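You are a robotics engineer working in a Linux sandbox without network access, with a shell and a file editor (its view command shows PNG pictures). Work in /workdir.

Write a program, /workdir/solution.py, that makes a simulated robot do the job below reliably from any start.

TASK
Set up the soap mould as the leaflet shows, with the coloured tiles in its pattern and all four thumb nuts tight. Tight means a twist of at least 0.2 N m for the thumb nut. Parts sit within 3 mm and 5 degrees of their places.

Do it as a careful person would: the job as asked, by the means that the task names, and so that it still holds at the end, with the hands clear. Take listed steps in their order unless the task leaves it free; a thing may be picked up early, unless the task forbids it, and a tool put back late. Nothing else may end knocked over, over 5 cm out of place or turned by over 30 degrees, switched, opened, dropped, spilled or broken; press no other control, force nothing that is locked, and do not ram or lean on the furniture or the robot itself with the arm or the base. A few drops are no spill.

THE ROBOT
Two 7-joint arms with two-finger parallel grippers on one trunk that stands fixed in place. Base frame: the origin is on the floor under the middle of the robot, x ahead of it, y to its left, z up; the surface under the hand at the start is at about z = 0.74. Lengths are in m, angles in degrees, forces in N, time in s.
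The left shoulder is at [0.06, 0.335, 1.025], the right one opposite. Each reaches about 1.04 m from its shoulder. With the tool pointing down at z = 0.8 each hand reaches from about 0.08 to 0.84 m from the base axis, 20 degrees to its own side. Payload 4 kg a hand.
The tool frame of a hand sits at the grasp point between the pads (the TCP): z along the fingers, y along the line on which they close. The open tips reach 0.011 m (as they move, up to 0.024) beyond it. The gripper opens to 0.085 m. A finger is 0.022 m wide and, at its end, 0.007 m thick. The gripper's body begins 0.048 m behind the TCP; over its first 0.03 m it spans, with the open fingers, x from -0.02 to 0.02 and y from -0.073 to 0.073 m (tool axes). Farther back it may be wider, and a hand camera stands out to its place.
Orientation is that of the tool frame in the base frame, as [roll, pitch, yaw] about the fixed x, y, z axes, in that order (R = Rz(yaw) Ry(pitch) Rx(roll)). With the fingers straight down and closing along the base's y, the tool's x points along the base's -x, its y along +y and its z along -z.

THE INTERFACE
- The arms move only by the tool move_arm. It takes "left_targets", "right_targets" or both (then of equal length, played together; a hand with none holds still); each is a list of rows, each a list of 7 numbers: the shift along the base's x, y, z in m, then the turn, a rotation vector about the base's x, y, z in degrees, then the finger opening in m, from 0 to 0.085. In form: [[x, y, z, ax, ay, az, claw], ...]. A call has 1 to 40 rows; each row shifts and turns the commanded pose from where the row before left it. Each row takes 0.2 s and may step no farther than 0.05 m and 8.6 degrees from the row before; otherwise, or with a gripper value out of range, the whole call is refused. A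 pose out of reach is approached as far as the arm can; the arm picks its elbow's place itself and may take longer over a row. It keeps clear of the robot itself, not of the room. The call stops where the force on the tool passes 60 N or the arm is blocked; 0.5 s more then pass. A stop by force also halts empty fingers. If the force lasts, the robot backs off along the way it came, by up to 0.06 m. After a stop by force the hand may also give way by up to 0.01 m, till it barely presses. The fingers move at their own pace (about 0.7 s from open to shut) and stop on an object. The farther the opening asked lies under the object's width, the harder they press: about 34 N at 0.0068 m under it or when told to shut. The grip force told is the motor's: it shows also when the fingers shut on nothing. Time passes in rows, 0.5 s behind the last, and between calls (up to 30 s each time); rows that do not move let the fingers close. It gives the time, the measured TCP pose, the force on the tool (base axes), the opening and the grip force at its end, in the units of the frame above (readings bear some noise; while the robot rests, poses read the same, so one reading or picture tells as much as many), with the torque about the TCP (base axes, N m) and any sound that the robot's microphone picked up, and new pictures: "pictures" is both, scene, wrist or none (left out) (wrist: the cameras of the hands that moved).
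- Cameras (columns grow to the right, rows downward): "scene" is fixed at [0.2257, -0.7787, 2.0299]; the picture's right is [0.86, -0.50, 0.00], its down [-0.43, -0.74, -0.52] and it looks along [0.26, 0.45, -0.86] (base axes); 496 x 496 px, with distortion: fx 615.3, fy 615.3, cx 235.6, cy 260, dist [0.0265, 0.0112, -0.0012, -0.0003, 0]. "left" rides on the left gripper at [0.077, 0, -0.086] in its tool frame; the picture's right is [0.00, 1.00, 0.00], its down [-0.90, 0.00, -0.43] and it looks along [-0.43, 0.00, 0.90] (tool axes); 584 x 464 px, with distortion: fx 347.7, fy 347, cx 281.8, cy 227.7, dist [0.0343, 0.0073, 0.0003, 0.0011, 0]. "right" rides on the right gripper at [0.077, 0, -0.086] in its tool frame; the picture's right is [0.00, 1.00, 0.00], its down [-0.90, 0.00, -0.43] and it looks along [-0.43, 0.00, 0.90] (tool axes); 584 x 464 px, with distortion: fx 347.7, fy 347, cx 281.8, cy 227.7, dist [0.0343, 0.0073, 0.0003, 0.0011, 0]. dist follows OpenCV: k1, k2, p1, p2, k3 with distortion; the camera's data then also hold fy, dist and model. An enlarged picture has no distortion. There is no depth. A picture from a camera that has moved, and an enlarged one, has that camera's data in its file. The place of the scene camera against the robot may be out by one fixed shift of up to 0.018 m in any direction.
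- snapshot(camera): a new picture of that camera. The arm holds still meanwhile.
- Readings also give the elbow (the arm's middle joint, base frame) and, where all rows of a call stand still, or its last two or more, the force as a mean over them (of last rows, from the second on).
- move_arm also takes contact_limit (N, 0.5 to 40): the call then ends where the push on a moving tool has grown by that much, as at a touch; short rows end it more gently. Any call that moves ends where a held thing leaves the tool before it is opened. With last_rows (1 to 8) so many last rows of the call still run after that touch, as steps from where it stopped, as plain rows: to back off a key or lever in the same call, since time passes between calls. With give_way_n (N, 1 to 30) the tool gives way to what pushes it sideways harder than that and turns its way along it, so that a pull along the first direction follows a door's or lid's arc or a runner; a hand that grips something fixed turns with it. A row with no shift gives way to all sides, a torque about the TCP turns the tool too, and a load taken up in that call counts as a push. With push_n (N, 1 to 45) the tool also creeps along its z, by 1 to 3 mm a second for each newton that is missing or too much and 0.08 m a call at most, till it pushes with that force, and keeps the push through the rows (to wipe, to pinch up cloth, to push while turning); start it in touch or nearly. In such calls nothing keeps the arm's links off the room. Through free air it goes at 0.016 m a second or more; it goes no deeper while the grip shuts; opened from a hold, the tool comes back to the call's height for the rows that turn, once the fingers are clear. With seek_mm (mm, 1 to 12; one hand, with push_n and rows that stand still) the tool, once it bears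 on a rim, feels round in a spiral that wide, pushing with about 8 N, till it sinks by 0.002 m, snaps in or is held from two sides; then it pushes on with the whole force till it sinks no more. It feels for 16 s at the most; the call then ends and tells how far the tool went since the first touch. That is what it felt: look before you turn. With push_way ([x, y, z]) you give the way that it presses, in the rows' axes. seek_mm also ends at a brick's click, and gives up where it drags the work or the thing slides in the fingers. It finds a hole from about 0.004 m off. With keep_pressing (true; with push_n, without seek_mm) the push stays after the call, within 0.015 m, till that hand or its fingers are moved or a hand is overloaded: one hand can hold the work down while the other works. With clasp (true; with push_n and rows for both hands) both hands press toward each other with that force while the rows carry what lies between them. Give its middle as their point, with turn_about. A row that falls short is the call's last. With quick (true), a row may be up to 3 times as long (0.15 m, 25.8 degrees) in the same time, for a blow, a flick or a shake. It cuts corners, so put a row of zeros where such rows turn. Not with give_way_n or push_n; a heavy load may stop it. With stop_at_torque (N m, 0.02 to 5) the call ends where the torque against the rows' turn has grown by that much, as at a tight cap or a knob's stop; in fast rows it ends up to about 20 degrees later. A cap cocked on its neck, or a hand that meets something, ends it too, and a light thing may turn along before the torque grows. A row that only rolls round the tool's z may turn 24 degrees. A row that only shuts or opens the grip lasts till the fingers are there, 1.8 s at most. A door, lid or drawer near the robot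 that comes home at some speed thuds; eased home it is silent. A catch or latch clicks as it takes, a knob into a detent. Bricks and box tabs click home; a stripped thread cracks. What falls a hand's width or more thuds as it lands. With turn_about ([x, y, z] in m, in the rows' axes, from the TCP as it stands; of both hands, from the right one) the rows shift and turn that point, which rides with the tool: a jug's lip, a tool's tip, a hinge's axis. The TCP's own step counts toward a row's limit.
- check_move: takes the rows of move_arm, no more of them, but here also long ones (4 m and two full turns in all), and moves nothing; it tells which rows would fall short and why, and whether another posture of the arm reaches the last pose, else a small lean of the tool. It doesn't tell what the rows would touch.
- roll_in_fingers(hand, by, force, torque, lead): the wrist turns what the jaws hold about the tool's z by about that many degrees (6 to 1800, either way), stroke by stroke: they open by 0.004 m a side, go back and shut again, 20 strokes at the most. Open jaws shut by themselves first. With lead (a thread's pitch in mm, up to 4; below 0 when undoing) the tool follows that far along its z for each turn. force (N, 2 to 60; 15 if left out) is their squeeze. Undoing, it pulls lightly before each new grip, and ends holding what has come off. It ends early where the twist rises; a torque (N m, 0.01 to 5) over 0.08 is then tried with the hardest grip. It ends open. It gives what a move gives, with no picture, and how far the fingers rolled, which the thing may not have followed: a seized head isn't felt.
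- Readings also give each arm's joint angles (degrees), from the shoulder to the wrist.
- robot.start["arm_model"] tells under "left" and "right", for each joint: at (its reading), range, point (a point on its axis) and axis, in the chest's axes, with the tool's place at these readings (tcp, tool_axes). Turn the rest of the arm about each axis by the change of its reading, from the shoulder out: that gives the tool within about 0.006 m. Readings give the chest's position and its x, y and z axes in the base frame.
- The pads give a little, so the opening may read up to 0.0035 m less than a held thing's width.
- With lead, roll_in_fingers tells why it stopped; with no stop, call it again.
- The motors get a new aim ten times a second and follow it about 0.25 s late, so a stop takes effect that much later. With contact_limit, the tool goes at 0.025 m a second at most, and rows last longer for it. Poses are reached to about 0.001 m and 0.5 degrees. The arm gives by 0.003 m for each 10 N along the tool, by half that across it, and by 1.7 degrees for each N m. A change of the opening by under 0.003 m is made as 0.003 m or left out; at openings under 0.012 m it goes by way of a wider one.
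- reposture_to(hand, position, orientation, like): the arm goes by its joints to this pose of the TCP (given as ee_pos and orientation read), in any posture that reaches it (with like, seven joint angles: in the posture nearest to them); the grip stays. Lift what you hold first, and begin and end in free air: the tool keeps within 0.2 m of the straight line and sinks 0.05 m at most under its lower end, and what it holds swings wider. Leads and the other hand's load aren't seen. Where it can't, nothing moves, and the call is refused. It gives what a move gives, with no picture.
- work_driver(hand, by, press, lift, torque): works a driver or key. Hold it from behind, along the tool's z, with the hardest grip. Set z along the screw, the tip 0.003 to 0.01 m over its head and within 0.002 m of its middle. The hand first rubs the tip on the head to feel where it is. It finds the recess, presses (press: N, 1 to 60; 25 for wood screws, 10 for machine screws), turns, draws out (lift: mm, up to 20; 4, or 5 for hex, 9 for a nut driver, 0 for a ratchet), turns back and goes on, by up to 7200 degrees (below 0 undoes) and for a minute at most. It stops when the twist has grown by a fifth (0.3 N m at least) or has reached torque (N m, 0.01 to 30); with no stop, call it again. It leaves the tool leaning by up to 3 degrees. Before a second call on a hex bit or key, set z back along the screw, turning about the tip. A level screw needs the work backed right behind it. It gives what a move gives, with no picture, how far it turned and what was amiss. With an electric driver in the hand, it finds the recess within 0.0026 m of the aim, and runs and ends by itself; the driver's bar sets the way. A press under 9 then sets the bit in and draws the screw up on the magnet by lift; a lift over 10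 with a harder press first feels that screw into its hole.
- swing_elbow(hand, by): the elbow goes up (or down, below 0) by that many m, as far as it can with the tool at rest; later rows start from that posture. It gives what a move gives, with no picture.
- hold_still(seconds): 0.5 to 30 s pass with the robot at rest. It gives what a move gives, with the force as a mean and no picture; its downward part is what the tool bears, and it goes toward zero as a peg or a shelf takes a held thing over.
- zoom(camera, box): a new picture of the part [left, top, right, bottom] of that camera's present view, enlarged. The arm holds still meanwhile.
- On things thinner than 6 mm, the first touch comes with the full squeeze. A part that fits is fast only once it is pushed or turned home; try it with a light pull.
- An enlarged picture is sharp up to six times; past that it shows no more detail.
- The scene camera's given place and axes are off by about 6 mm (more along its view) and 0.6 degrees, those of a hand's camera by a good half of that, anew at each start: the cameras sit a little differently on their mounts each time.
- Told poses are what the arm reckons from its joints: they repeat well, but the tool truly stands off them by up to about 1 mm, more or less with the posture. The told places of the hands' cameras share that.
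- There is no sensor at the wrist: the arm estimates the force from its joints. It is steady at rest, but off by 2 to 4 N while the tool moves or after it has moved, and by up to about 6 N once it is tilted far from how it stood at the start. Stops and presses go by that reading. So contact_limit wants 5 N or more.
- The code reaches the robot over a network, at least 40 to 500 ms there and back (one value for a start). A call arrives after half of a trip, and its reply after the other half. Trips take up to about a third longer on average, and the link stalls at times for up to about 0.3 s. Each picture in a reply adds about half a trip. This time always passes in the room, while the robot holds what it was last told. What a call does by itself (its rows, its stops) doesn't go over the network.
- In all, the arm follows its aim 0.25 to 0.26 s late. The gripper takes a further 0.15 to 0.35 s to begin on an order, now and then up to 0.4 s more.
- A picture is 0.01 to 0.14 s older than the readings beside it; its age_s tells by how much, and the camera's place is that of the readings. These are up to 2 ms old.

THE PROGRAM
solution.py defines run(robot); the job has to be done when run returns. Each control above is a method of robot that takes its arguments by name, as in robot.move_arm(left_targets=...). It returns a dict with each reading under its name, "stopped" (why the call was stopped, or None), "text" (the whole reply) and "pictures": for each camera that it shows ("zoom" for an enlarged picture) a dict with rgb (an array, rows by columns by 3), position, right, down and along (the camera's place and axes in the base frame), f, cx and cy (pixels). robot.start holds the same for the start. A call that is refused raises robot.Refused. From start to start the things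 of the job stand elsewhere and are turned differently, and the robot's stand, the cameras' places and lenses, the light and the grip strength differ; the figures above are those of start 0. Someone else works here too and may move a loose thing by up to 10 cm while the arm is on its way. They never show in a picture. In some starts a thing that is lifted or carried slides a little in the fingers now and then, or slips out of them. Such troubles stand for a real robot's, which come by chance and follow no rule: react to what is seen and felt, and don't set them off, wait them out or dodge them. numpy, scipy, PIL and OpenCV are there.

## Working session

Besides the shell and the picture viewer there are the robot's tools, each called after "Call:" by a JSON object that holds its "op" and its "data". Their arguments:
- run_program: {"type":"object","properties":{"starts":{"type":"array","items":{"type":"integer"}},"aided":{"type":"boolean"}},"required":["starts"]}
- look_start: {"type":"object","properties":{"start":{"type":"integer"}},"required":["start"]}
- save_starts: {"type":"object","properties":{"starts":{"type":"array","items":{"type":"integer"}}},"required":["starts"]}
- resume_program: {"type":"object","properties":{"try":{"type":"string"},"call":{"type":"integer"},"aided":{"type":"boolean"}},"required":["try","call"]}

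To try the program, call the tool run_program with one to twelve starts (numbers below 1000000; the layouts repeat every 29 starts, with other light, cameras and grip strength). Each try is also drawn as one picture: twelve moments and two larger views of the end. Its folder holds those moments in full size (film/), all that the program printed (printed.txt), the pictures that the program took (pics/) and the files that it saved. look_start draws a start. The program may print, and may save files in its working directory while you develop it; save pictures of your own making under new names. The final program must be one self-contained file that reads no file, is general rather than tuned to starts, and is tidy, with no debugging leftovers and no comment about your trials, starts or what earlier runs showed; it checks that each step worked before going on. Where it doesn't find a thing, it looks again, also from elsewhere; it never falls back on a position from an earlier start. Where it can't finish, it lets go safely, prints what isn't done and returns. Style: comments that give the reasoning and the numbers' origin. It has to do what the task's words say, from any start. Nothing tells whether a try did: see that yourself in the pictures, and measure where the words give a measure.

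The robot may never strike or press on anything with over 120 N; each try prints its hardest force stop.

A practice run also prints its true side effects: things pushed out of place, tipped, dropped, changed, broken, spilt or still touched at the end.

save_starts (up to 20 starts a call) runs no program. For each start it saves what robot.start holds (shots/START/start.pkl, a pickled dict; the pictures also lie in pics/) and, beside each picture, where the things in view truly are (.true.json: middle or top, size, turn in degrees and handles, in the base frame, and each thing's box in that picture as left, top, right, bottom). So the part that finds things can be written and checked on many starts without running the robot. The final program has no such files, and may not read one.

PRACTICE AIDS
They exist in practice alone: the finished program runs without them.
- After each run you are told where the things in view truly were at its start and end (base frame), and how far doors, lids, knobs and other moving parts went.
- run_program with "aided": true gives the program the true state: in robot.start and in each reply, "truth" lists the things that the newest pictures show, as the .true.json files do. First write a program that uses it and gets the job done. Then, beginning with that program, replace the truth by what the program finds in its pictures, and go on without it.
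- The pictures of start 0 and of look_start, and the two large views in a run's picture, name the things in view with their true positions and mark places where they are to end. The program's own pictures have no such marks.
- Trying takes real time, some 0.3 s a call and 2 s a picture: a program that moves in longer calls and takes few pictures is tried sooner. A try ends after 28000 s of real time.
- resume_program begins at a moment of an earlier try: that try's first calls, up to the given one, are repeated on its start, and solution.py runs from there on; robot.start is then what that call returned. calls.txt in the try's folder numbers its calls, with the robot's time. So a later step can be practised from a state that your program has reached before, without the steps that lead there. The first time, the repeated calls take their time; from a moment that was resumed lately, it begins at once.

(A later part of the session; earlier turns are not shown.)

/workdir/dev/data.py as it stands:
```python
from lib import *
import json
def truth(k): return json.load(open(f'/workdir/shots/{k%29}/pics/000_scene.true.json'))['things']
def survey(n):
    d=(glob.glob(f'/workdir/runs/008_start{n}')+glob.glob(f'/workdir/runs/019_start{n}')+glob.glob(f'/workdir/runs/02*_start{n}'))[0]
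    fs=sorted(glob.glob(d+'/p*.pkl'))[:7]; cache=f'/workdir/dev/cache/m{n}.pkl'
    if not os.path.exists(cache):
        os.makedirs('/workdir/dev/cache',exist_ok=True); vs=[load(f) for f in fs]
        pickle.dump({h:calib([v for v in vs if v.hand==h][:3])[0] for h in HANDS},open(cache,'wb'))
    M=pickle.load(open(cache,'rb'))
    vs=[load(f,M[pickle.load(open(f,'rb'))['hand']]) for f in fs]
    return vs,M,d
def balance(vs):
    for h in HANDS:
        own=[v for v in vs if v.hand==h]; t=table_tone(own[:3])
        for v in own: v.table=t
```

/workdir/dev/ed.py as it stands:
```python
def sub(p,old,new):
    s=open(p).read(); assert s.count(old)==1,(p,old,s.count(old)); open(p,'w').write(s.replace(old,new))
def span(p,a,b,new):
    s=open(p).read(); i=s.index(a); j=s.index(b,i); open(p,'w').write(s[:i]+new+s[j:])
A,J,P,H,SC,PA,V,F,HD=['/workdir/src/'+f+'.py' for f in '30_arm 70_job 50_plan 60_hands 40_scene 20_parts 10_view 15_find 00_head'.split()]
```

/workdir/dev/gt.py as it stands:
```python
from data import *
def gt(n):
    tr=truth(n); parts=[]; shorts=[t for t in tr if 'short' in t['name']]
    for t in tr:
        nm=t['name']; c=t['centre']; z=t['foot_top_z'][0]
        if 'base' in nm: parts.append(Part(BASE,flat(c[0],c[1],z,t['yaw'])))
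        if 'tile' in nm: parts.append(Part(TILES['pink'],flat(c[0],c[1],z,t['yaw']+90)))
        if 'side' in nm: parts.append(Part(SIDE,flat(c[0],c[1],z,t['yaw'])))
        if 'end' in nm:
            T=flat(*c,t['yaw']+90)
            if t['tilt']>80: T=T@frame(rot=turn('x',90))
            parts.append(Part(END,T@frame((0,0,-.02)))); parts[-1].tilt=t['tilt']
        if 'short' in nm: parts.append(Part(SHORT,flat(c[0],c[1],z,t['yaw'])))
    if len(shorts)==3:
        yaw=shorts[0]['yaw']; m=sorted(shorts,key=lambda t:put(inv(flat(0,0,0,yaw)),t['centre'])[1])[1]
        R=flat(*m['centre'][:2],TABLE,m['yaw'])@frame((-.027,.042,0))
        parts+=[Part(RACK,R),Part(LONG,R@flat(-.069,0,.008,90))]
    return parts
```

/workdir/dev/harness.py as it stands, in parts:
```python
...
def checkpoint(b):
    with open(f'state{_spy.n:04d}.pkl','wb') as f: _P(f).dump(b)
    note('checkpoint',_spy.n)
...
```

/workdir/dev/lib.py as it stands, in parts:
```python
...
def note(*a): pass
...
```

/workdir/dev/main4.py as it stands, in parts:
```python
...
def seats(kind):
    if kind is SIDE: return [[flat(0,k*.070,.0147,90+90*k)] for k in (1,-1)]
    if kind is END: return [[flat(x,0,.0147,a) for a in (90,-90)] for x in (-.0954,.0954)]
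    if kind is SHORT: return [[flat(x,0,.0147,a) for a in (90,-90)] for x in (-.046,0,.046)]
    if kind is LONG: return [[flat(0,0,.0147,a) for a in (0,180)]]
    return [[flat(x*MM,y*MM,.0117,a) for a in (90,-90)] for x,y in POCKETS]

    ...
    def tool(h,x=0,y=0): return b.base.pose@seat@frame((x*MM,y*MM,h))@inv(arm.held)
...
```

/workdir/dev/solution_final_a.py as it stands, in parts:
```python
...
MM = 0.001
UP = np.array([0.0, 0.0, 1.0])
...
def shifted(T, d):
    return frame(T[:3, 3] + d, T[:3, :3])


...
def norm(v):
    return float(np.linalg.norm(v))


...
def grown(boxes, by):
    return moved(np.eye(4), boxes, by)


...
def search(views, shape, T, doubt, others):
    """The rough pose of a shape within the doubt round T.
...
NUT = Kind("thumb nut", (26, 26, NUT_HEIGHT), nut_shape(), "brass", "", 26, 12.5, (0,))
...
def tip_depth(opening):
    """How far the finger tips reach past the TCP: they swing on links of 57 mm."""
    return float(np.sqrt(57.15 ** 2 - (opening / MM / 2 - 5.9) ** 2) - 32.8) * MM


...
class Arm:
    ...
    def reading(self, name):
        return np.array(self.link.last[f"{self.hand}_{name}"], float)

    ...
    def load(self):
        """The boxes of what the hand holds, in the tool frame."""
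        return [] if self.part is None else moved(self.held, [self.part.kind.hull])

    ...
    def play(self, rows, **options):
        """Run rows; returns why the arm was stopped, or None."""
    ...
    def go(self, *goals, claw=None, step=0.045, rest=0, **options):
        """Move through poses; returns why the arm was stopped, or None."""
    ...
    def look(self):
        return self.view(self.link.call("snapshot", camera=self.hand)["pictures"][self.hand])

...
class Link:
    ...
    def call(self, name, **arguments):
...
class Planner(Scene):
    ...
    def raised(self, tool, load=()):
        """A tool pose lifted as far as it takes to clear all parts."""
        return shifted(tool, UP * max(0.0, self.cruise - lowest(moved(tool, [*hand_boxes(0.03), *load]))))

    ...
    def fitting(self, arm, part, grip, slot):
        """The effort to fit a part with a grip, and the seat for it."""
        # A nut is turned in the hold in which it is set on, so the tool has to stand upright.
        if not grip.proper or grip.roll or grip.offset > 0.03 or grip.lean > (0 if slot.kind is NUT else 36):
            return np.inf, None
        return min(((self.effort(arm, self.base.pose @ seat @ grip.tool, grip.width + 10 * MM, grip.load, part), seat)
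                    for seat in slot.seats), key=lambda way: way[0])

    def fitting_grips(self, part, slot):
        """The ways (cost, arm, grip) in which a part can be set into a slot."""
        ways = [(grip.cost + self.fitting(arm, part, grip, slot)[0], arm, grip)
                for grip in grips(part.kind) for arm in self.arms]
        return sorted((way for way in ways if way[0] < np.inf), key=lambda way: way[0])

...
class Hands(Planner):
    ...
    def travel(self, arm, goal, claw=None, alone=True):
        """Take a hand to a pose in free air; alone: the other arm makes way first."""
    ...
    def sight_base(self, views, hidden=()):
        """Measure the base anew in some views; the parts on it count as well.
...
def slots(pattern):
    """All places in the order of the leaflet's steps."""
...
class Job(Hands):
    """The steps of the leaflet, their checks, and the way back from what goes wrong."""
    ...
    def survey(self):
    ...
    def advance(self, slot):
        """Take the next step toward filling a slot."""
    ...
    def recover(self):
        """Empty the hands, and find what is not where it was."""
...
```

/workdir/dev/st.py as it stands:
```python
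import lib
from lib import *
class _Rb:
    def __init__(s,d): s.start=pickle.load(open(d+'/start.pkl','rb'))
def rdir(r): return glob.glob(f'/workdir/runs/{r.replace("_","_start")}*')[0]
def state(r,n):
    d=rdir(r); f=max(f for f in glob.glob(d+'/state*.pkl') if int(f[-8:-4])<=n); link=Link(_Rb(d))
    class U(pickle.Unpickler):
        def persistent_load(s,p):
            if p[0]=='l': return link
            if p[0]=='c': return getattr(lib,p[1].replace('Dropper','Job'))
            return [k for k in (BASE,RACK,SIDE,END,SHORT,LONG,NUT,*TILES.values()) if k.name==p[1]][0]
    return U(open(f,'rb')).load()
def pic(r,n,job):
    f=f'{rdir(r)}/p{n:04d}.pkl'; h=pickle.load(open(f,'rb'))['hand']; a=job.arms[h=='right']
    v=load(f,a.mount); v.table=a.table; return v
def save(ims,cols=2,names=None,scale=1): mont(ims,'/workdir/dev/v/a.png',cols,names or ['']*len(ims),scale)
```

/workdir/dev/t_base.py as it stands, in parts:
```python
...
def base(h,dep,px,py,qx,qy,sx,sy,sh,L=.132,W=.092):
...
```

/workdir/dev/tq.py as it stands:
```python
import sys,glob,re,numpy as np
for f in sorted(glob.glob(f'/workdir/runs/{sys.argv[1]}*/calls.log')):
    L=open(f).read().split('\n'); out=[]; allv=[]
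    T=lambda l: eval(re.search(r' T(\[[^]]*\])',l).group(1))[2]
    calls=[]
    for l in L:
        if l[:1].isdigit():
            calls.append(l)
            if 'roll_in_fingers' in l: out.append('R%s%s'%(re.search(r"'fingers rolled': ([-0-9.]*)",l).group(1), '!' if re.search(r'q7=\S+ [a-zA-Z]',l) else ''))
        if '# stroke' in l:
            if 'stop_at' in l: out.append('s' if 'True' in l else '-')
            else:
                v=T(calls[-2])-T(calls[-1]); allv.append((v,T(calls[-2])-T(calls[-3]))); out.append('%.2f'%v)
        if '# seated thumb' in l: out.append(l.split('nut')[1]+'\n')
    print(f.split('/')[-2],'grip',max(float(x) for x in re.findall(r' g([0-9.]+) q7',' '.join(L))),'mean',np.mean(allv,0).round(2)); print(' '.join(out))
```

```bash
cd /workdir; ls dev/main*.py; cat dev/main5.py; cat dev/t_knurl.py
```

```text
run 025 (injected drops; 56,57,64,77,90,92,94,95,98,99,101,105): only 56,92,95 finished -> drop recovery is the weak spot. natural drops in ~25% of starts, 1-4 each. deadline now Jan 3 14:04
dev/main1.py
dev/main10.py
dev/main11.py
dev/main2.py
dev/main3.py
dev/main4.py
dev/main5.py
dev/main6.py
dev/main7.py
dev/main8.py
dev/main9.py

def run(robot):
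    job=Job(robot); job.survey()
    side=job.slots[9]; nut=[s for s in job.slots if s.kind is NUT and s.seats[0][1,3]<0][0]
    job.fill(side); job.advance(nut)
    checkpoint(job)
    job.fill(nut); checkpoint(job)
    part=nut.part; _,arm,grip=job.fitting_grips(part,nut)[0]
    T=job.base.pose@job.fitting(arm,part,grip,nut)[1]@grip.tool
    job.travel(arm,raised(T),0.04); job.sight_base([arm.look()]); T=job.base.pose@job.fitting(arm,part,grip,nut)[1]@grip.tool
    yaw=lambda: float(arm.reading('orientation')[2])
    def sweep(n,claw,tq,**k):
        y=yaw(); st=arm.play([[0,0,0,0,0,-3,claw]]*n,stop_at_torque=tq,**k)
        return (tq,(st or '')[-90:-50],round(wrap(y-yaw()),1),round(float(arm.reading('ft_torque')[2]),2),float(arm.reading('contact_force')[2]))
    def zoom(): arm.link.call('zoom',camera=arm.hand,box=[222,240,342,360])
    def back(P,c): arm.aim=arm.pose; arm.go(P,claw=c,rest=1)
    back(T,.04); zoom()
    for tq in (.15,.2,.25,.3,.35,.4):
        r=[]
        for k in range(2): arm.grip(0); r.append(sweep(10,0,tq)); arm.grip(.04); back(T,.04)
        note('grip',r); zoom()
    top=shifted(T,UP*(0.0125+tip_depth(.014)-tip_depth(.026)+.003))
    back(top,.04); arm.grip(.014)
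    for F in (25,42):
      for tq in (.15,.2,.25,.3,.35,.4,.5):
        r=[]
        for k in range(2):
            arm.go(rest=1,push_n=F); z=arm.pose[2,3]
            r.append(sweep(10,.014,tq,push_n=F)); back(shifted(arm.pose,UP*.004),.014); back(top,.014)
        note('press',F,(top[2,3]-z)*1e3,r)
        if tq in (.25,.35,.5):
            arm.grip(.04); back(T,.04); zoom(); back(top,.04); arm.grip(.014)
    back(raised(T),.04)
from st import *
ims=[]
for r in sys.argv[1:]:
    ns=[int(l.split()[0]) for l in open(rdir(r)+'/calls.log') if ' zoom ' in l and l[0].isdigit()]
    job=state(r,ns[0]); out=[]
    for n in ns:
        p=pickle.load(open(f'{rdir(r)}/p{n:04d}.pkl','rb')); p['rgb']=cv2.imdecode(p['png'],1)
        v=View(p,frame(p['position'],np.c_[p['right'],p['down'],p['along']]))
        nut=[q for q in job.parts if q.kind is NUT and q.seat is not None][0]
        T=nut.pose; g=v.log[...,0]
        # rectify at top level
        xs=np.arange(-30,30,.1); X,Y=np.meshgrid(xs,xs); px=v.pixels(put(T,np.stack([X,Y,15+0*X],-1)*MM))
        im=sample(v.rgb,px); G=cv2.GaussianBlur(np.log(im+25).sum(2),(0,0),1.5)
        hole=(np.hypot(X,Y)<4.6)*1.0; inner=np.hypot(X,Y)<3.3; ker=np.where(inner,-1/inner.sum(),hole/(hole.sum()-inner.sum()))[250:350,250:350]
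        c=cv2.filter2D(G,-1,ker.astype(np.float32))[180:420,180:420]; cy,cx=np.array(np.unravel_index(c.argmax(),c.shape))+180
        a=np.arange(1120)*np.pi/560; b=None
        for dx in range(-8,9,2):
          for dy in range(-8,9,2):
            for R in range(116,136,2):
                prof=sample(G,np.c_[cx+dx+R*np.cos(a),cy+dy+R*np.sin(a)]); F=np.fft.rfft(prof)[28]
                if b is None or abs(F)>b[0]: b=abs(F),np.degrees(np.angle(F))/28,R
        # reference: long straight edges
        im2=np.log(sample(v.rgb,v.pixels(put(T,np.stack([X,Y,0*X],-1)*MM)))+25).sum(2); im2=cv2.GaussianBlur(im2,(0,0),2); gy,gx=np.gradient(im2)
        m=(np.hypot(gx,gy)>0.02)&v.inside(v.pixels(put(T,np.stack([X,Y,0*X],-1)*MM)),10); ang=wrap(np.degrees(np.arctan2(gy,gx)),90)[m]; ang=ang[np.abs(ang)<6]
        out.append((n,round(float(b[1]),1),round(float(np.median(ang)),1)))
        if r==sys.argv[1]: ims.append(im[cy-150:cy+150,cx-150:cx+150].astype(np.uint8))
    print(r,out)
save(ims,7,scale=.8)
```

```bash
cd /workdir && python - <<'EOF'
import glob,re
for f in sorted(glob.glob('runs/03[0-9]*/calls.log')+glob.glob('runs/02[4-9]*/calls.log')):
    L=open(f).read().split('\n')
    s=[bool(re.search(r'q7=\S+ [a-zA-Z]',l)) for l in L if "'stop_at_torque': 0.3" in l]
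    if s: print(f.split('/')[1],max(float(x) for x in re.findall(r' g([0-9.]+) q7',' '.join(L))),sum(s),len(s),end=' | ')
EOF
echo; grep -n "roll_in" runs/041_start220/calls.log | head -8 | cut -c1-700
```

```text
024_start59 20.6 14 29 | 024_start60 34.8 12 12 | 024_start62 32.6 12 13 | 024_start64 32.6 12 14 | 024_start67 41.9 12 12 | 024_start68 24.5 14 23 | 024_start74 33.5 12 12 | 024_start75 32.5 12 15 | 024_start78 44.5 12 12 | 025_start56 45.6 12 12 | 025_start92 24.6 13 19 | 025_start95 38.6 12 12 | 026_start102 29.8 12 14 | 030_start108 36.5 12 13 | 030_start109 43.7 12 12 | 030_start110 42.6 12 12 | 030_start116 27.6 12 15 | 030_start117 37.7 12 12 | 030_start118 38.6 12 13 | 030_start119 42.7 12 12 | 030_start120 21.9 12 14 | 030_start131 43.6 12 12 | 030_start132 35.5 12 13 | 030_start133 42.4 9 10 | 030_start136 42.6 12 12 | 032_start133 42.3 3 3 | 039_start179 23.6 12 16 | 039_start180 42.6 12 12 | 039_start183 39.6 12 13 | 039_start187 44.4 12 12 | 039_start188 39.8 12 12 | 039_start192 23.9 12 14 | 039_start193 32.7 12 13 | 039_start198 36.9 12 12 | 039_start199 44.7 12 12 | 039_start200 45.5 12 12 | 039_start201 33.6 12 12 | 039_start202 21.6 12 13 | 
896:464 t=960.1 roll_in_fingers {'hand': 'right', 'by': 900, 'force': 15, 'torque': 0.25, 'lead': 1.0} -> [0.6912, -0.0901, 0.8211] [179.6, 0.1, -152.8] F[-0.1, -0.5, -0.5] T[0.02, -0.03, -0.13] w0.038 g0.2 q7=-162.1  {'left_mean force': [-1.01, 1.48, -1.69], 'right_mean force': [-0.01, -0.46, -0.5], 'fingers rolled': 900.0, 'strokes': 6}
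903:467 t=1021.8 roll_in_fingers {'hand': 'right', 'by': 900, 'force': 15, 'torque': 0.25, 'lead': 1.0} -> [0.6909, -0.0904, 0.8222] [179.6, 0.7, -153.1] F[-0.5, -0.9, -0.9] T[0.14, 0.08, -0.03] w0.0384 g0.1 q7=-162.1  {'left_mean force': [-1.14, 1.3, -1.74], 'right_mean force': [-0.58, -0.81, -0.75], 'fingers rolled': 720.0, 'strokes': 5}
906:468 t=1084.6 roll_in_fingers {'hand': 'right', 'by': 900, 'force': 15, 'torque': 0.25, 'lead': 1.0} -> [0.6908, -0.0904, 0.8203] [-179.8, -0.4, 16.4] F[-0.5, -0.6, -0.7] T[0.06, 0.02, -0.07] w0.0384 g0.0 q7=-5.5 the twist at the wrist rose to the torque asked for {'left_mean force': [-0.91, -0.26, -1.29], 'right_mean force': [-0.51, -0.72, -0.67], 'fingers rolled': 541.0, 'strokes': 6}
931:486 t=1176.9 roll_in_fingers {'hand': 'right', 'by': 900, 'force': 15, 'torque': 0.25, 'lead': 1.0} -> [0.6909, -0.0905, 0.8239] [-179.6, 0.3, -41.5] F[0.1, -1.4, -1.4] T[0.16, 0.12, -0.02] w0.0384 g0.1 q7=-58.7  {'left_mean force': [-0.76, 0.09, -0.68], 'right_mean force': [0.04, -1.52, -1.41], 'fingers rolled': 377.0, 'strokes': 7}
956:503 t=1267.4 roll_in_fingers {'hand': 'right', 'by': 900, 'force': 15, 'torque': 0.25, 'lead': 1.0} -> [0.691, -0.0898, 0.824] [-179.5, 0.0, -166.4] F[-1.0, -1.6, -0.2] T[0.06, -0.05, -0.01] w0.0384 g0.0 q7=-175.3  {'left_mean force': [-0.65, -0.56, -0.28], 'right_mean force': [-1.01, -1.85, -0.21], 'fingers rolled': 321.0, 'strokes': 8}
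986:525 t=1381.1 roll_in_fingers {'hand': 'right', 'by': 900, 'force': 15, 'torque': 0.25, 'lead': 1.0} -> [0.6909, -0.09, 0.8225] [179.6, -0.3, -46.2] F[-0.8, -1.7, -0.8] T[0.05, 0.08, 0.02] w0.0397 g0.1 q7=-63.6  {'left_mean force': [-1.18, -1.02, -0.14], 'right_mean force': [-0.96, -1.76, -0.75], 'fingers rolled': 378.0, 'strokes': 9}
1034:558 t=1510.7 roll_in_fingers {'hand': 'right', 'by': 900, 'force': 15, 'torque': 0.25, 'lead': 1.0} -> [0.692, -0.089, 0.8219] [179.9, -0.2, -151.4] F[-1.4, -1.0, -0.6] T[0.03, -0.08, -0.08] w0.0397 g0.0 q7=-161.7  {'left_mean force': [0.6, -1.35, -0.36], 'right_mean force': [-0.61, -1.3, -1.82], 'fingers rolled': 900.0, 'strokes': 6}
1116:610 t=1660.1 roll_in_fingers {'hand': 'right', 'by': 900, 'force': 15, 'torque': 0.25, 'lead': 1.0} -> [0.5462, -0.0843, 0.822] [179.5, 0.1, -152.2] F[-0.1, -0.7, -0.1] T[0.04, 0.14, 0.06] w0.0393 g0.0 q7=-153.0  {'left_mean force': [-0.18, 0.87, -2.33], 'right_mean force': [-0.11, -0.76, -0.06], 'fingers rolled': 900.0, 'strokes': 6}
```

```bash
cd /workdir && sed -n '/def wring/,/def tighten/p' dev/src_ctx11b/70_job.py; python - <<'EOF'
import glob,re
for f in sorted(glob.glob('runs/039*/calls.log')):
    L=open(f).read().split('\n'); o=''
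    for l in L:
        m=re.search(r"'stop_at_torque': ([0-9.]+)",l)
        if m: 
            st=bool(re.search(r'q7=\S+ [a-zA-Z]',l)); o+= ('s' if st else '-') if m.group(1)=='0.3' else ('S' if st else '_')
        if '# seated thumb' in l: o+=' '
    print(f.split('/')[1],max(float(x) for x in re.findall(r' g([0-9.]+) q7',' '.join(L))),o)
EOF
awk '/^[0-9]/{n=$1} n>=468&&n<=486' runs/041_start220/calls.log | cut -c1-260
```

```text
    def wring(self, arm, tool):
        """Turn a nut on with the hardest grip; returns whether it proved tight.

        The wrist's torque reading swings by about 0.1 N m, so a single stop at 0.3 proves
        little, but three do. The last strokes go on until the pads slip or 0.45 is read."""
        def stroke(limit):
            arm.aim = arm.pose
            arm.move(tool, rest=1)
            arm.grip(0.0)
            stopped = arm.go(*(tool @ frame(rot=turn("z", a)) for a in range(3, 37, 3)), stop_at_torque=limit)
            arm.grip(NUT.width + 2 * PLAY)
            note("stroke", limit, bool(stopped))  #dev
            return bool(stopped)

        stops = []
        while stops.count(True) < 3:
            stops.append(stroke(0.3))
            if stops.count(False) == 3:
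                return False
        for _ in range(3):
            stroke(0.45)
        return True

    def tighten(self, slot):
039_start179 23.6 sss___ s-ss__S -s-ss_S_ ss-sS__ 
039_start180 42.6 sssS_S sssSSS sssSSS sssSSS 
039_start183 39.6 ss-sSSS sss_SS sssSS_ sssSS_ 
039_start187 44.4 sssSSS sssSSS sss__S sss_S_ 
039_start188 39.8 sss___ sss_S_ sssSS_ sssSSS 
039_start192 23.9 ss-sS__ sss___ ss-sSS_ sss___ 
039_start193 32.7 sss___ ss-s___ sss___ sss___ 
039_start198 36.9 sssSSS sssSSS sssSSS sssSSS 
039_start199 44.7 sssSSS sssSS_ sss_S_ sssSSS 
039_start200 45.5 sssSSS sssSSS sssSSS sssS__ 
039_start201 33.6 sss_S_ sssSS_ sssS__ sssS_S 
039_start202 21.6 s-ssS__ sss___ sss___ sss___ 
468 t=1084.6 roll_in_fingers {'hand': 'right', 'by': 900, 'force': 15, 'torque': 0.25, 'lead': 1.0} -> [0.6908, -0.0904, 0.8203] [-179.8, -0.4, 16.4] F[-0.5, -0.6, -0.7] T[0.06, 0.02, -0.07] w0.0384 g0.0 q7=-5.5 the twist at the wrist rose to the torque asked 
   # rolled 541.0 True [-0.05, -0.4, 0.81, 0.16, 0.42, 11.29]
469 t=1085.8 move_arm {'right_targets': 3} -> [0.6912, -0.0905, 0.8212] [-179.9, 0.1, 28.0] F[-0.1, -0.4, -0.3] T[0.21, 0.15, 0.15] w0.0412 g0.1 q7=5.3  
470 t=1086.9 move_arm {'right_targets': 1} -> [0.691, -0.0901, 0.8214] [-179.8, 0.1, 27.9] F[-0.6, -0.1, 0.2] T[0.32, 0.25, 0.14] w0.0256 g23.1 q7=5.2  {'left_mean force': [-0.79, -0.08, -1.37], 'right_mean force': [-0.35, -0.32, -0.05]}
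471 t=1090.7 move_arm {'right_targets': 12, 'stop_at_torque': 0.3} -> [0.6911, -0.0904, 0.8204] [-179.9, 0.1, -8.1] F[-0.5, 0.4, -0.2] T[0.17, 0.04, -0.08] w0.0252 g23.2 q7=-28.1  
472 t=1092.6 move_arm {'right_targets': 1} -> [0.6919, -0.0901, 0.8212] [-179.9, 0.0, -8.1] F[-0.1, -0.5, 0.7] T[0.04, -0.05, -0.04] w0.0403 g0.1 q7=-28.1  {'left_mean force': [-0.81, 0.0, -1.35], 'right_mean force': [-0.1, -0.16, -1.01]}
   # stroke {'stop_at_torque': 0.3} False
473 t=1094.4 move_arm {'right_targets': 6} -> [0.6908, -0.0913, 0.8212] [-180.0, 0.1, 27.5] F[1.2, -0.7, -1.8] T[0.12, 0.35, -0.03] w0.0403 g0.0 q7=4.8  
474 t=1095.8 move_arm {'right_targets': 1} -> [0.6901, -0.0904, 0.8208] [-180.0, 0.1, 27.5] F[0.5, 0.3, -1.3] T[0.17, 0.39, -0.03] w0.0256 g22.5 q7=4.7  {'left_mean force': [-0.76, -0.09, -1.39], 'right_mean force': [0.9, -0.3, -1.66]}
475 t=1097.4 move_arm {'right_targets': 12, 'stop_at_torque': 0.3} -> [0.6901, -0.0903, 0.8204] [-179.8, 0.2, 16.7] F[-0.1, 0.7, -1.9] T[0.07, 0.24, 0.01] w0.0252 g23.2 q7=-5.1 stopped in row 5 (right hand): the torque grew by the amount asked; the commanded p
476 t=1098.5 move_arm {'right_targets': 1} -> [0.6902, -0.0904, 0.8204] [-179.8, 0.2, 16.8] F[-0.1, -0.2, -1.9] T[0.05, 0.14, 0.1] w0.0403 g0.0 q7=-5.0  {'left_mean force': [-0.74, -0.05, -1.38], 'right_mean force': [-0.23, -0.04, -2.06]}
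   # stroke {'stop_at_torque': 0.3} True
477 t=1099.7 move_arm {'right_targets': 3} -> [0.6905, -0.0907, 0.8207] [-179.8, 0.2, 27.6] F[0.0, -1.7, -1.9] T[0.14, -0.04, 0.07] w0.0403 g0.0 q7=5.1  
478 t=1100.9 move_arm {'right_targets': 1} -> [0.6904, -0.0908, 0.8219] [-179.7, 0.2, 27.6] F[-0.8, -1.4, -1.8] T[0.23, 0.1, 0.1] w0.0256 g22.7 q7=5.1  {'left_mean force': [-0.74, -0.03, -1.41], 'right_mean force': [-0.22, -1.57, -2.36]}
479 t=1104.3 move_arm {'right_targets': 12, 'stop_at_torque': 0.3} -> [0.6911, -0.0901, 0.8203] [-180.0, 0.1, -7.9] F[-1.2, 1.1, -0.5] T[0.22, -0.06, 0.02] w0.0252 g22.7 q7=-27.9  
480 t=1105.5 move_arm {'right_targets': 1} -> [0.691, -0.0904, 0.8216] [-179.9, 0.1, -8.3] F[-0.6, -2.1, -0.8] T[0.23, -0.04, 0.19] w0.0403 g0.1 q7=-28.3  {'left_mean force': [-0.81, -0.02, -1.36], 'right_mean force': [-0.65, -0.9, -1.32]}
   # stroke {'stop_at_torque': 0.3} False
481 t=1107.2 move_arm {'right_targets': 6} -> [0.6909, -0.0916, 0.8206] [179.9, 0.1, 27.7] F[-1.3, -1.0, 0.4] T[0.04, 0.0, 0.0] w0.0403 g0.1 q7=5.0  
482 t=1108.4 move_arm {'right_targets': 1} -> [0.6902, -0.0906, 0.8209] [-180.0, 0.1, 27.7] F[-2.4, 0.3, -0.1] T[0.12, -0.09, 0.03] w0.0256 g22.8 q7=4.9  {'left_mean force': [-0.82, -0.03, -1.37], 'right_mean force': [-1.76, -0.38, 0.22]}
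483 t=1112.4 move_arm {'right_targets': 12, 'stop_at_torque': 0.3} -> [0.6907, -0.0902, 0.8204] [180.0, 0.1, -8.2] F[0.6, 2.4, -0.7] T[0.0, 0.17, -0.05] w0.0252 g23.0 q7=-28.2  
484 t=1113.5 move_arm {'right_targets': 1} -> [0.6909, -0.0912, 0.8207] [180.0, 0.1, -8.2] F[0.4, -0.7, -0.5] T[0.09, 0.21, 0.05] w0.0403 g0.1 q7=-28.2  {'left_mean force': [-0.8, -0.05, -1.36], 'right_mean force': [-0.09, 0.37, -0.69]}
   # stroke {'stop_at_torque': 0.3} False
   # settle [0.13, 0.47, 2.91, -0.01, -0.1, 0.0]
485 t=1114.5 move_arm {'right_targets': 2} -> [0.6907, -0.0912, 0.8241] [180.0, 0.1, -8.2] F[0.0, -0.5, -0.8] T[-0.02, 0.18, -0.03] w0.0403 g0.1 q7=-28.2  
   # settle [0.33, 0.47, -0.49, -0.01, -0.1, 0.0]
486 t=1176.9 roll_in_fingers {'hand': 'right', 'by': 900, 'force': 15, 'torque': 0.25, 'lead': 1.0} -> [0.6909, -0.0905, 0.8239] [-179.6, 0.3, -41.5] F[0.1, -1.4, -1.4] T[0.16, 0.12, -0.02] w0.0384 g0.1 q7=-58.7  {'left_mean force': [-0.76, 0.09, -0.68], 'righ
   # rolled 377.0 False [-0.01, -0.26, -2.79, 0.53, -0.02, 69.19]
```

```bash
cd /workdir && ls -d runs/02[23]*; for r in runs/022_start55 runs/023*; do echo $r; grep -E "# (grip|press|free|hard|stroke|noise|[a-z]+) \[?\(|# press" $r/calls.log | sed -e "s/'[^']*torque[^']*'/S/g; s/'[^']\+'/S/g" | cut -c1-260 | head -40; done; cat dev/st.py; cd dev; timeout 500 python t_knurl.py 022_55 022_53 2>&1 | tail -4
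```

```text
runs/022_start53
runs/022_start55
runs/023_start55
runs/022_start55
   # grip [(0.15, S, 6.3, -0.31, 0.6), (0.15, S, 6.3, -0.28, 0.5)]
   # grip [(0.2, S, 4.8, -0.09, 0.5), (0.2, S, 3.8, -0.26, 1.0)]
   # grip [(0.25, S, 5.1, -0.32, 0.8), (0.25, S, 6.1, -0.1, 2.9)]
   # grip [(0.3, S, 9.2, -0.03, 1.9), (0.3, S, 5.8, -0.08, -0.2)]
   # grip [(0.35, S, 14.6, 0.0, 1.1), (0.35, '', 29.9, -0.15, 2.5)]
   # grip [(0.4, 'S', 29.8, -0.04, 3.4)]
   # press 25 3.38 [(0.15, '', 29.7, 0.02, 24.7), (0.15, S, 4.8, -0.03, 3.4)]
   # press 25 3.28 [(0.2, '', 29.6, 0.09, 23.9), (0.2, S, 2.3, -0.03, 2.3)]
   # press 25 3.18 [(0.25, S, 8.4, -0.09, 1.8), (0.25, '', 29.6, 0.21, 25.7)]
   # press 25 3.28 [(0.3, S, 14.0, 0.05, 2.2), (0.3, S, 8.9, 0.01, 2.5)]
   # press 25 3.38 [(0.35, '', 29.8, -0.11, 27.0), (0.35, S, 14.8, 0.02, 3.9)]
   # press 25 3.38 [(0.4, 'S', 30.0, 0.09, 24.9)]
   # press 25 3.38 [(0.5, '', 29.5, 0.16, 24.5), (0.5, S, 26.7, 0.02, 3.2)]
   # press 42 3.28 [(0.15, S, 3.2, -0.15, 3.1), (0.15, S, 6.9, 0.09, 4.9)]
   # press 42 3.38 [(0.2, S, 8.0, -0.12, 3.8), (0.2, S, 5.4, 0.03, 3.1)]
   # press 42 3.68 [(0.25, '', 30.0, 0.2, 39.2), (0.25, S, 14.2, -0.02, 6.2)]
   # press 42 3.18 [(0.3, S, 7.3, -0.15, 4.0), (0.3, '', 29.4, 0.25, 42.3)]
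   # press 42 3.38 [(0.35, '', 30.0, 0.06, 41.9), (0.35, S, 7.7, 0.13, 3.5)]
   # press 42 3.38 [(0.4, S, 9.9, 0.05, 3.2), (0.4, '', 29.5, 0.23, 38.9)]
   # press 42 3.48 [(0.5, 'S', 30.0, -0.14, 43.0)]
runs/023_start55
import lib
from lib import *
class _Rb:
    def __init__(s,d): s.start=pickle.load(open(d+'/start.pkl','rb'))
def rdir(r): return glob.glob(f'/workdir/runs/{r.replace("_","_start")}*')[0]
def state(r,n):
    d=rdir(r); f=max(f for f in glob.glob(d+'/state*.pkl') if int(f[-8:-4])<=n); link=Link(_Rb(d))
    class U(pickle.Unpickler):
        def persistent_load(s,p):
            if p[0]=='l': return link
            if p[0]=='c': return getattr(lib,p[1].replace('Dropper','Job'))
            return [k for k in (BASE,RACK,SIDE,END,SHORT,LONG,NUT,*TILES.values()) if k.name==p[1]][0]
    return U(open(f,'rb')).load()
def pic(r,n,job):
    f=f'{rdir(r)}/p{n:04d}.pkl'; h=pickle.load(open(f,'rb'))['hand']; a=job.arms[h=='right']
    v=load(f,a.mount); v.table=a.table; return v
def save(ims,cols=2,names=None,scale=1): mont(ims,'/workdir/dev/v/a.png',cols,names or ['']*len(ims),scale)
  File "/workdir/dev/t_knurl.py", line 24, in <module>
    m=(np.hypot(gx,gy)>0.02)&v.inside(v.pixels(put(T,np.stack([X,Y,0*X],-1)*MM)),10); ang=wrap(np.degrees(np.arctan2(gy,gx)),90)[m]; ang=ang[np.abs(ang)<6]
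                                                                                          ~~~~^^^^^^^^^^^^^^^^^^^^^^^^^^^^^^^^^^
TypeError: wrap() takes 1 positional argument but 2 were given
```

```bash
cd /workdir && f=$(ls shots/*/pics/*right*.true.json | head -1); echo $f; python -c "
import json,sys; d=json.load(open('$f')); print(type(d), len(d)); 
L=d if isinstance(d,list) else [x for v in d.values() if isinstance(v,list) for x in v]
print([x for x in L if 'nut' in str(x)][:2])"; sed -i 's/wrap(np.degrees(np.arctan2(gy,gx)),90)/((np.degrees(np.arctan2(gy,gx))+45)%90-45)/' dev/t_knurl.py; cd dev; timeout 500 python t_knurl.py 022_55 022_53 2>&1 | tail -4; cat main10.py; grep "#" ../runs/023_start55/calls.log | cut -c1-220 | head -30
```

```text
shots/0/pics/000_right.true.json
<class 'dict'> 2
[]
022_55 [(82, 3.1, 0.1), (91, 3.2, -0.0), (100, 3.0, -0.0), (109, 2.9, 0.2), (118, 3.0, 0.0), (127, 3.3, 0.1), (136, 4.2, 0.2), (165, -3.9, 0.1), (186, -2.6, 0.1), (207, -1.2, 0.1), (236, -0.5, -0.1), (257, 0.8, 0.2), (278, 2.2, 0.0)]
022_53 [(78, 1.8, 0.1), (87, 1.2, 0.3), (96, -0.1, 0.1), (105, 0.2, -0.0), (114, 0.3, 0.1), (123, 4.0, 0.1), (132, 4.0, -0.1), (161, 4.4, 0.0), (182, 4.5, 0.1), (203, 4.1, 0.2), (232, 2.7, 0.4), (253, 1.5, 0.2), (274, 0.5, 0.5)]


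class Enough(Exception):
    pass


class Dropper(Job):
    def hover(self, arm, seat, height, aside=0.0):
        slot = self.slots.index(next(s for s in self.slots if not s.done))
        if self.plan[slot]:
            part, k = arm.part, self.plan[slot].pop()
            self.park(self.other(arm))
            arm.aim = arm.pose
            goal = self.raised(self.base.pose @ seat @ inv(arm.held), arm.load)
            poses = arm.path(self.low_route(arm, goal) or self.route(arm, goal))
            n = min(max(1, int(k * len(poses))), len(poses))
            arm.move(*poses[:max(0, n - 6)])
            rows = []
            for i, to in list(enumerate(poses))[max(0, n - 6):n + 2]:
                spin = Rotation.from_matrix(to[:3, :3] @ arm.aim[:3, :3].T).as_rotvec(degrees=True)
                rows.append([*(to[:3, 3] - arm.aim[:3, 3]), *spin, 0 if i < n - 2 else arm.way.width + 0.008])
                arm.aim = to
            arm.part, arm.claw = None, arm.way.width + 0.008
            arm.play(rows)
            arm.grip(0.0)
            part.pose, part.state = arm.pose @ arm.held, "fallen"
            note("===== DROP", part, k, part.middle, put(inv(self.base.pose), part.middle) * 1e3)
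            self.slots[slot].troubles = 0
            raise Gone("dropped")
        super().hover(arm, seat, height, aside)

    def tighten(self, slot):
        slot.done = True

    def pick(self, *a):
        checkpoint(self)
        super().pick(*a)

    def audit(self):
        checkpoint(self)
        super().audit()

    def find_again(self, part):
        checkpoint(self)
        try:
            return super().find_again(part)
        except Trouble:
            self.lost += 1
            if self.lost > 1 or part.kind is NUT and len(self.vacant(NUT)) == 1:
                raise Enough
            raise


def run(robot):
    import io, sys
    job = Dropper(robot)
    rng = np.random.default_rng(int(np.asarray(robot.start["pictures"]["left"]["rgb"]).sum()))
    some = lambda p: [rng.uniform(0, 0.3) if rng.uniform() < 0.4 else rng.uniform(0.3, 1.1)] * (rng.uniform() < p)
    job.plan = [some(p) for p in [0.05] * 8 + [0.3] * 2 + [0.6] * 2 + [0.6] * 4] + [[rng.uniform(0.75, 1.1), rng.uniform(0, 0.9)][int(rng.uniform() < 0.5):] for _ in range(4)]
    job.lost = 0
    out = "done"
    with contextlib.redirect_stdout(io.StringIO()):
        try:
            job.survey()
            job.assemble()
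        except (Trouble, Enough) as trouble:
            out = f"Given up: {trouble!r}."
        finally:
            job.finish()
    print(out)
   # base [-0.13, 0.77, -1.87, 0.0, 0.0, -0.06] 0.9306 317
   # checkpoint 2
   # free 0.04 [3, 6, 2, 3, '-', '-']
   # free 0.06 [2, 23, 4, 24, '-', 8]
   # free 0.08 ['-', 12, 2, '-', '-', 15]
   # free 0.1 [8, '-', 16, 30, '-', '-']
   # free 0.13 ['-', '-', 6, '-', 29, '-']
   # free 0.16 [13, '-', 8, '-', '-', 22]
   # grip 0.2 [23, '-', 6, '-', 4, 6]
   # grip 0.25 [12, '-', 5, 20, 20, 6]
   # grip 0.3 [9, '-', 10, 9, 8, 7]
   # grip 0.35 ['-', 8, 10, '-', 9, 10]
   # grip 0.4 [10, 12, 11, '-', 12, '-']
   # grip 0.45 ['-', '-', '-', 12, 15, '-']
   # real time 465.65
```

```bash
cd /workdir && python -c "
import json,glob
for f in glob.glob('shots/*/pics/*.true.json'):
    s=open(f).read()
    if 'nut' in s:
        d=json.loads(s); print(d.keys()); print([x for v in d.values() if isinstance(v,list) for x in v if 'nut' in str(x)][:1]); break
"; grep -n "truth" dev/main4.py dev/gt.py | head -5
cat > dev/main12.py <<'EOF'


class Lab:
    def __init__(s, job, nut):
        s.job, s.nut = job, nut
        part = nut.part
        _, arm, grip = job.fitting_grips(part, nut)[0]
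        part.seat = job.fitting(arm, part, grip, nut)[1]
        job.travel(arm, job.raised(job.base.pose @ part.seat @ grip.tool), grip.opening)
        job.sight_base([arm.look()], grown(part.bulk, 5 * MM))
        s.arm, s.tool = arm, job.base.pose @ part.seat @ grip.tool
        s.back()

    def back(s, T=None, claw=0.04):
        s.arm.aim = s.arm.pose
        s.arm.go(s.tool if T is None else T, claw=claw, rest=1)

    def angle(s):
        r = s.arm.link.call("snapshot", camera=s.arm.hand)
        near = [t for t in r.get("truth", []) if "nut" in t["name"] and norm(np.array(t["middle"][:2]) - s.tool[:2, 3]) < 0.02]
        g = lambda t: [v for k, v in t.items() if "turn" in k][0]
        return (g(near[0]), near[0]["middle"][2]) if near else None

    def tz(s):
        return float(s.arm.reading("ft_torque")[2])

    def roll(s, **k):
        s.back(shifted(s.tool, UP * 0.0025 * ("lead" in k)))
        r = s.arm.link.call("roll_in_fingers", hand=s.arm.hand, **k)
        return r["fingers rolled"], bool(r["stopped"])

    def steps(s, claw, n, d=1.0, look=0):
        s.back(); s.arm.grip(claw); out = []; angs = []
        for k in range(n):
            s.arm.play([[0, 0, 0, 0, 0, -d, claw]]); out.append(s.tz())
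            if look and k % look == look - 1: angs.append((s.angle() or [None])[0])
        s.arm.grip(0.04)
        note("steps", claw, d, "mean", round(np.mean(out[3:]), 3), "sd", round(np.std(out[3:]), 3), out, angs, s.angle())

    def stroke(s, d, n, T=None, **k):
        s.back(T); s.arm.grip(0.0)
        s.arm.play([[0, 0, 0, 0, 0, -d, 0.0]] * n, **k)
        a = s.tz(); s.arm.grip(0.04)
        return round(a - s.tz(), 2), s.angle()


def setup(robot):
    job = Job(robot); job.survey()
    nuts = sorted((s for s in job.slots if s.kind is NUT), key=lambda s: (job.base.pose @ s.seats[0])[0, 3])
    nut = nuts[0]; side = job.slots[8 + int(nut.seats[0][1, 3] < 0)]
    job.shortfall = lambda T: 0
    for slot in (side, nut):
        for _ in range(8):
            if slot.part: break
            try:
                job.recover(); job.doubtful = False
                if not slot.part: job.advance(slot)
            except Trouble as t: note("TROUBLE", t)
    del job.shortfall
    return job, nut


def run(robot):
    job, nut = setup(robot)
    checkpoint(job)
    lab = Lab(job, nut); arm = lab.arm
    total = 0
    note("start", lab.angle())
    while total < 1900:
        r = lab.roll(by=min(900, 1950 - total), force=15, lead=1.0); total += r[0]
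        note("roll", r, total, lab.angle())
    checkpoint(job)
    last = None
    for _ in range(14):
        r = lab.roll(by=30, force=4); a = lab.angle(); note("light", r, a)
        if a and last and abs(a[0] - last[0]) < 12: break
        last = a
    lab.steps(0.04, 40)
    lab.steps(0.0, 40, look=4)
    lab.steps(0.0, 40, look=8)
    lab.steps(0.0, 40, look=8)
    checkpoint(job)
    note("std", [lab.stroke(3, 12) for _ in range(5)])
    note("fast", [lab.stroke(8, 6) for _ in range(4)])
    note("vfast", [lab.stroke(24, 3) for _ in range(4)])
    note("roll60", [(lab.roll(by=60, force=60, torque=0.8), lab.angle()) for _ in range(3)])
    checkpoint(job)
    out = []
    for _ in range(4):
        lab.back(); arm.play([[0, 0, 0, 0, 0, -6, 0.0]] * 10); arm.grip(0.04); out.append(lab.angle())
    note("impact", out)
    top = shifted(lab.tool, UP * (0.0125 + tip_depth(.014) - tip_depth(.026) + .003)); out = []
    for _ in range(4):
        lab.back(top); arm.grip(.014); arm.go(rest=1, push_n=44)
        arm.play([[0, 0, 0, 0, 0, -3, .014]] * 10, push_n=44)
        lab.back(shifted(arm.pose, UP * .004), .014); lab.back(top, .014); arm.grip(.04); out.append(lab.angle())
    note("press", out)
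    lab.back(job.raised(lab.tool))
EOF
dev/mk dev/main12.py
```

```text
dev/main4.py:3:def from_truth(b,robot):
dev/main4.py:4:    tr=robot.start['truth']; parts=[]
dev/main4.py:109:    b=Bench(robot); from_truth(b,robot)
dev/gt.py:3:    tr=truth(n); parts=[]; shorts=[t for t in tr if 'short' in t['name']]
```

```bash
cd /workdir && python -c "
import json,glob,pickle
d=json.load(open('shots/0/pics/000_right.true.json')); print(str(d)[:900])
import re
n=0
for f in glob.glob('runs/01*/p*.pkl'):
    p=pickle.load(open(f,'rb')); t=p['r'].get('truth') if 'r' in p else None
    if t:
        x=[q for q in t if 'nut' in q['name']]
        if x: print(f,len(t),x[0]); n+=1
    if n>4: break
"
```

```text
{'time_s': 0.0, 'things': [{'name': 'soap mould base', 'centre': [0.583, -0.012, 0.772], 'size': [0.264, 0.184, 0.065], 'yaw': 167.0, 'tilt': 0, 'foot_top_z': [0.74, 0.805], 'box': [429, 118, 589, 370]}, {'name': 'mould tile', 'centre': [0.497, -0.527, 0.749], 'size': [0.04, 0.056, 0.019], 'yaw': 55.0, 'tilt': 0, 'foot_top_z': [0.74, 0.759], 'box': [48, 150, 107, 212]}, {'name': 'mould tile', 'centre': [0.671, -0.603, 0.749], 'size': [0.04, 0.056, 0.019], 'yaw': -153.0, 'tilt': 0, 'foot_top_z': [0.74, 0.759], 'box': [21, 289, 77, 331]}, {'name': 'mould tile', 'centre': [0.742, -0.368, 0.749], 'size': [0.04, 0.056, 0.019], 'yaw': -177.0, 'tilt': 0, 'foot_top_z': [0.74, 0.759], 'box': [214, 336, 257, 364]}, {'name': 'mould tile', 'centre': [0.656, -0.463, 0.749], 'size': [0.04, 0.056, 0.019], 'yaw': -55.0, 'tilt': 0, 'foot_top_z': [0.74, 0.759], 'box': [135, 276, 186, 322]}, {'name': 'moul
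runs/019_start41/p0016.pkl 16 {'name': 'thumb nut', 'centre': [0.468, -0.411, 0.747], 'size': [0.026, 0.026, 0.015], 'yaw': -24.0, 'tilt': 0, 'foot_top_z': [0.74, 0.755]}
```

```bash
cd /workdir/dev && python - <<'EOF'
from ed import *
span('main12.py','    def angle(s):','    def tz(s):','''    def angle(s):
        for name, k in (("zoom", dict(box=[202, 220, 362, 380])), ("snapshot", {})):
            r = s.arm.link.call(name, camera=s.arm.hand, **k)
            near = [t for t in r.get("truth") or [] if "nut" in t["name"] and norm(np.array(t["centre"][:2]) - s.tool[:2, 3]) < 0.02]
            base = [t.get("yaw") for t in r.get("truth") or [] if "base" in t["name"]]
            if near:
                return (near[0].get("yaw", 0), near[0]["centre"][2], *base)

''')
EOF
./mk dev/main12.py
```

```text
(no output)
```

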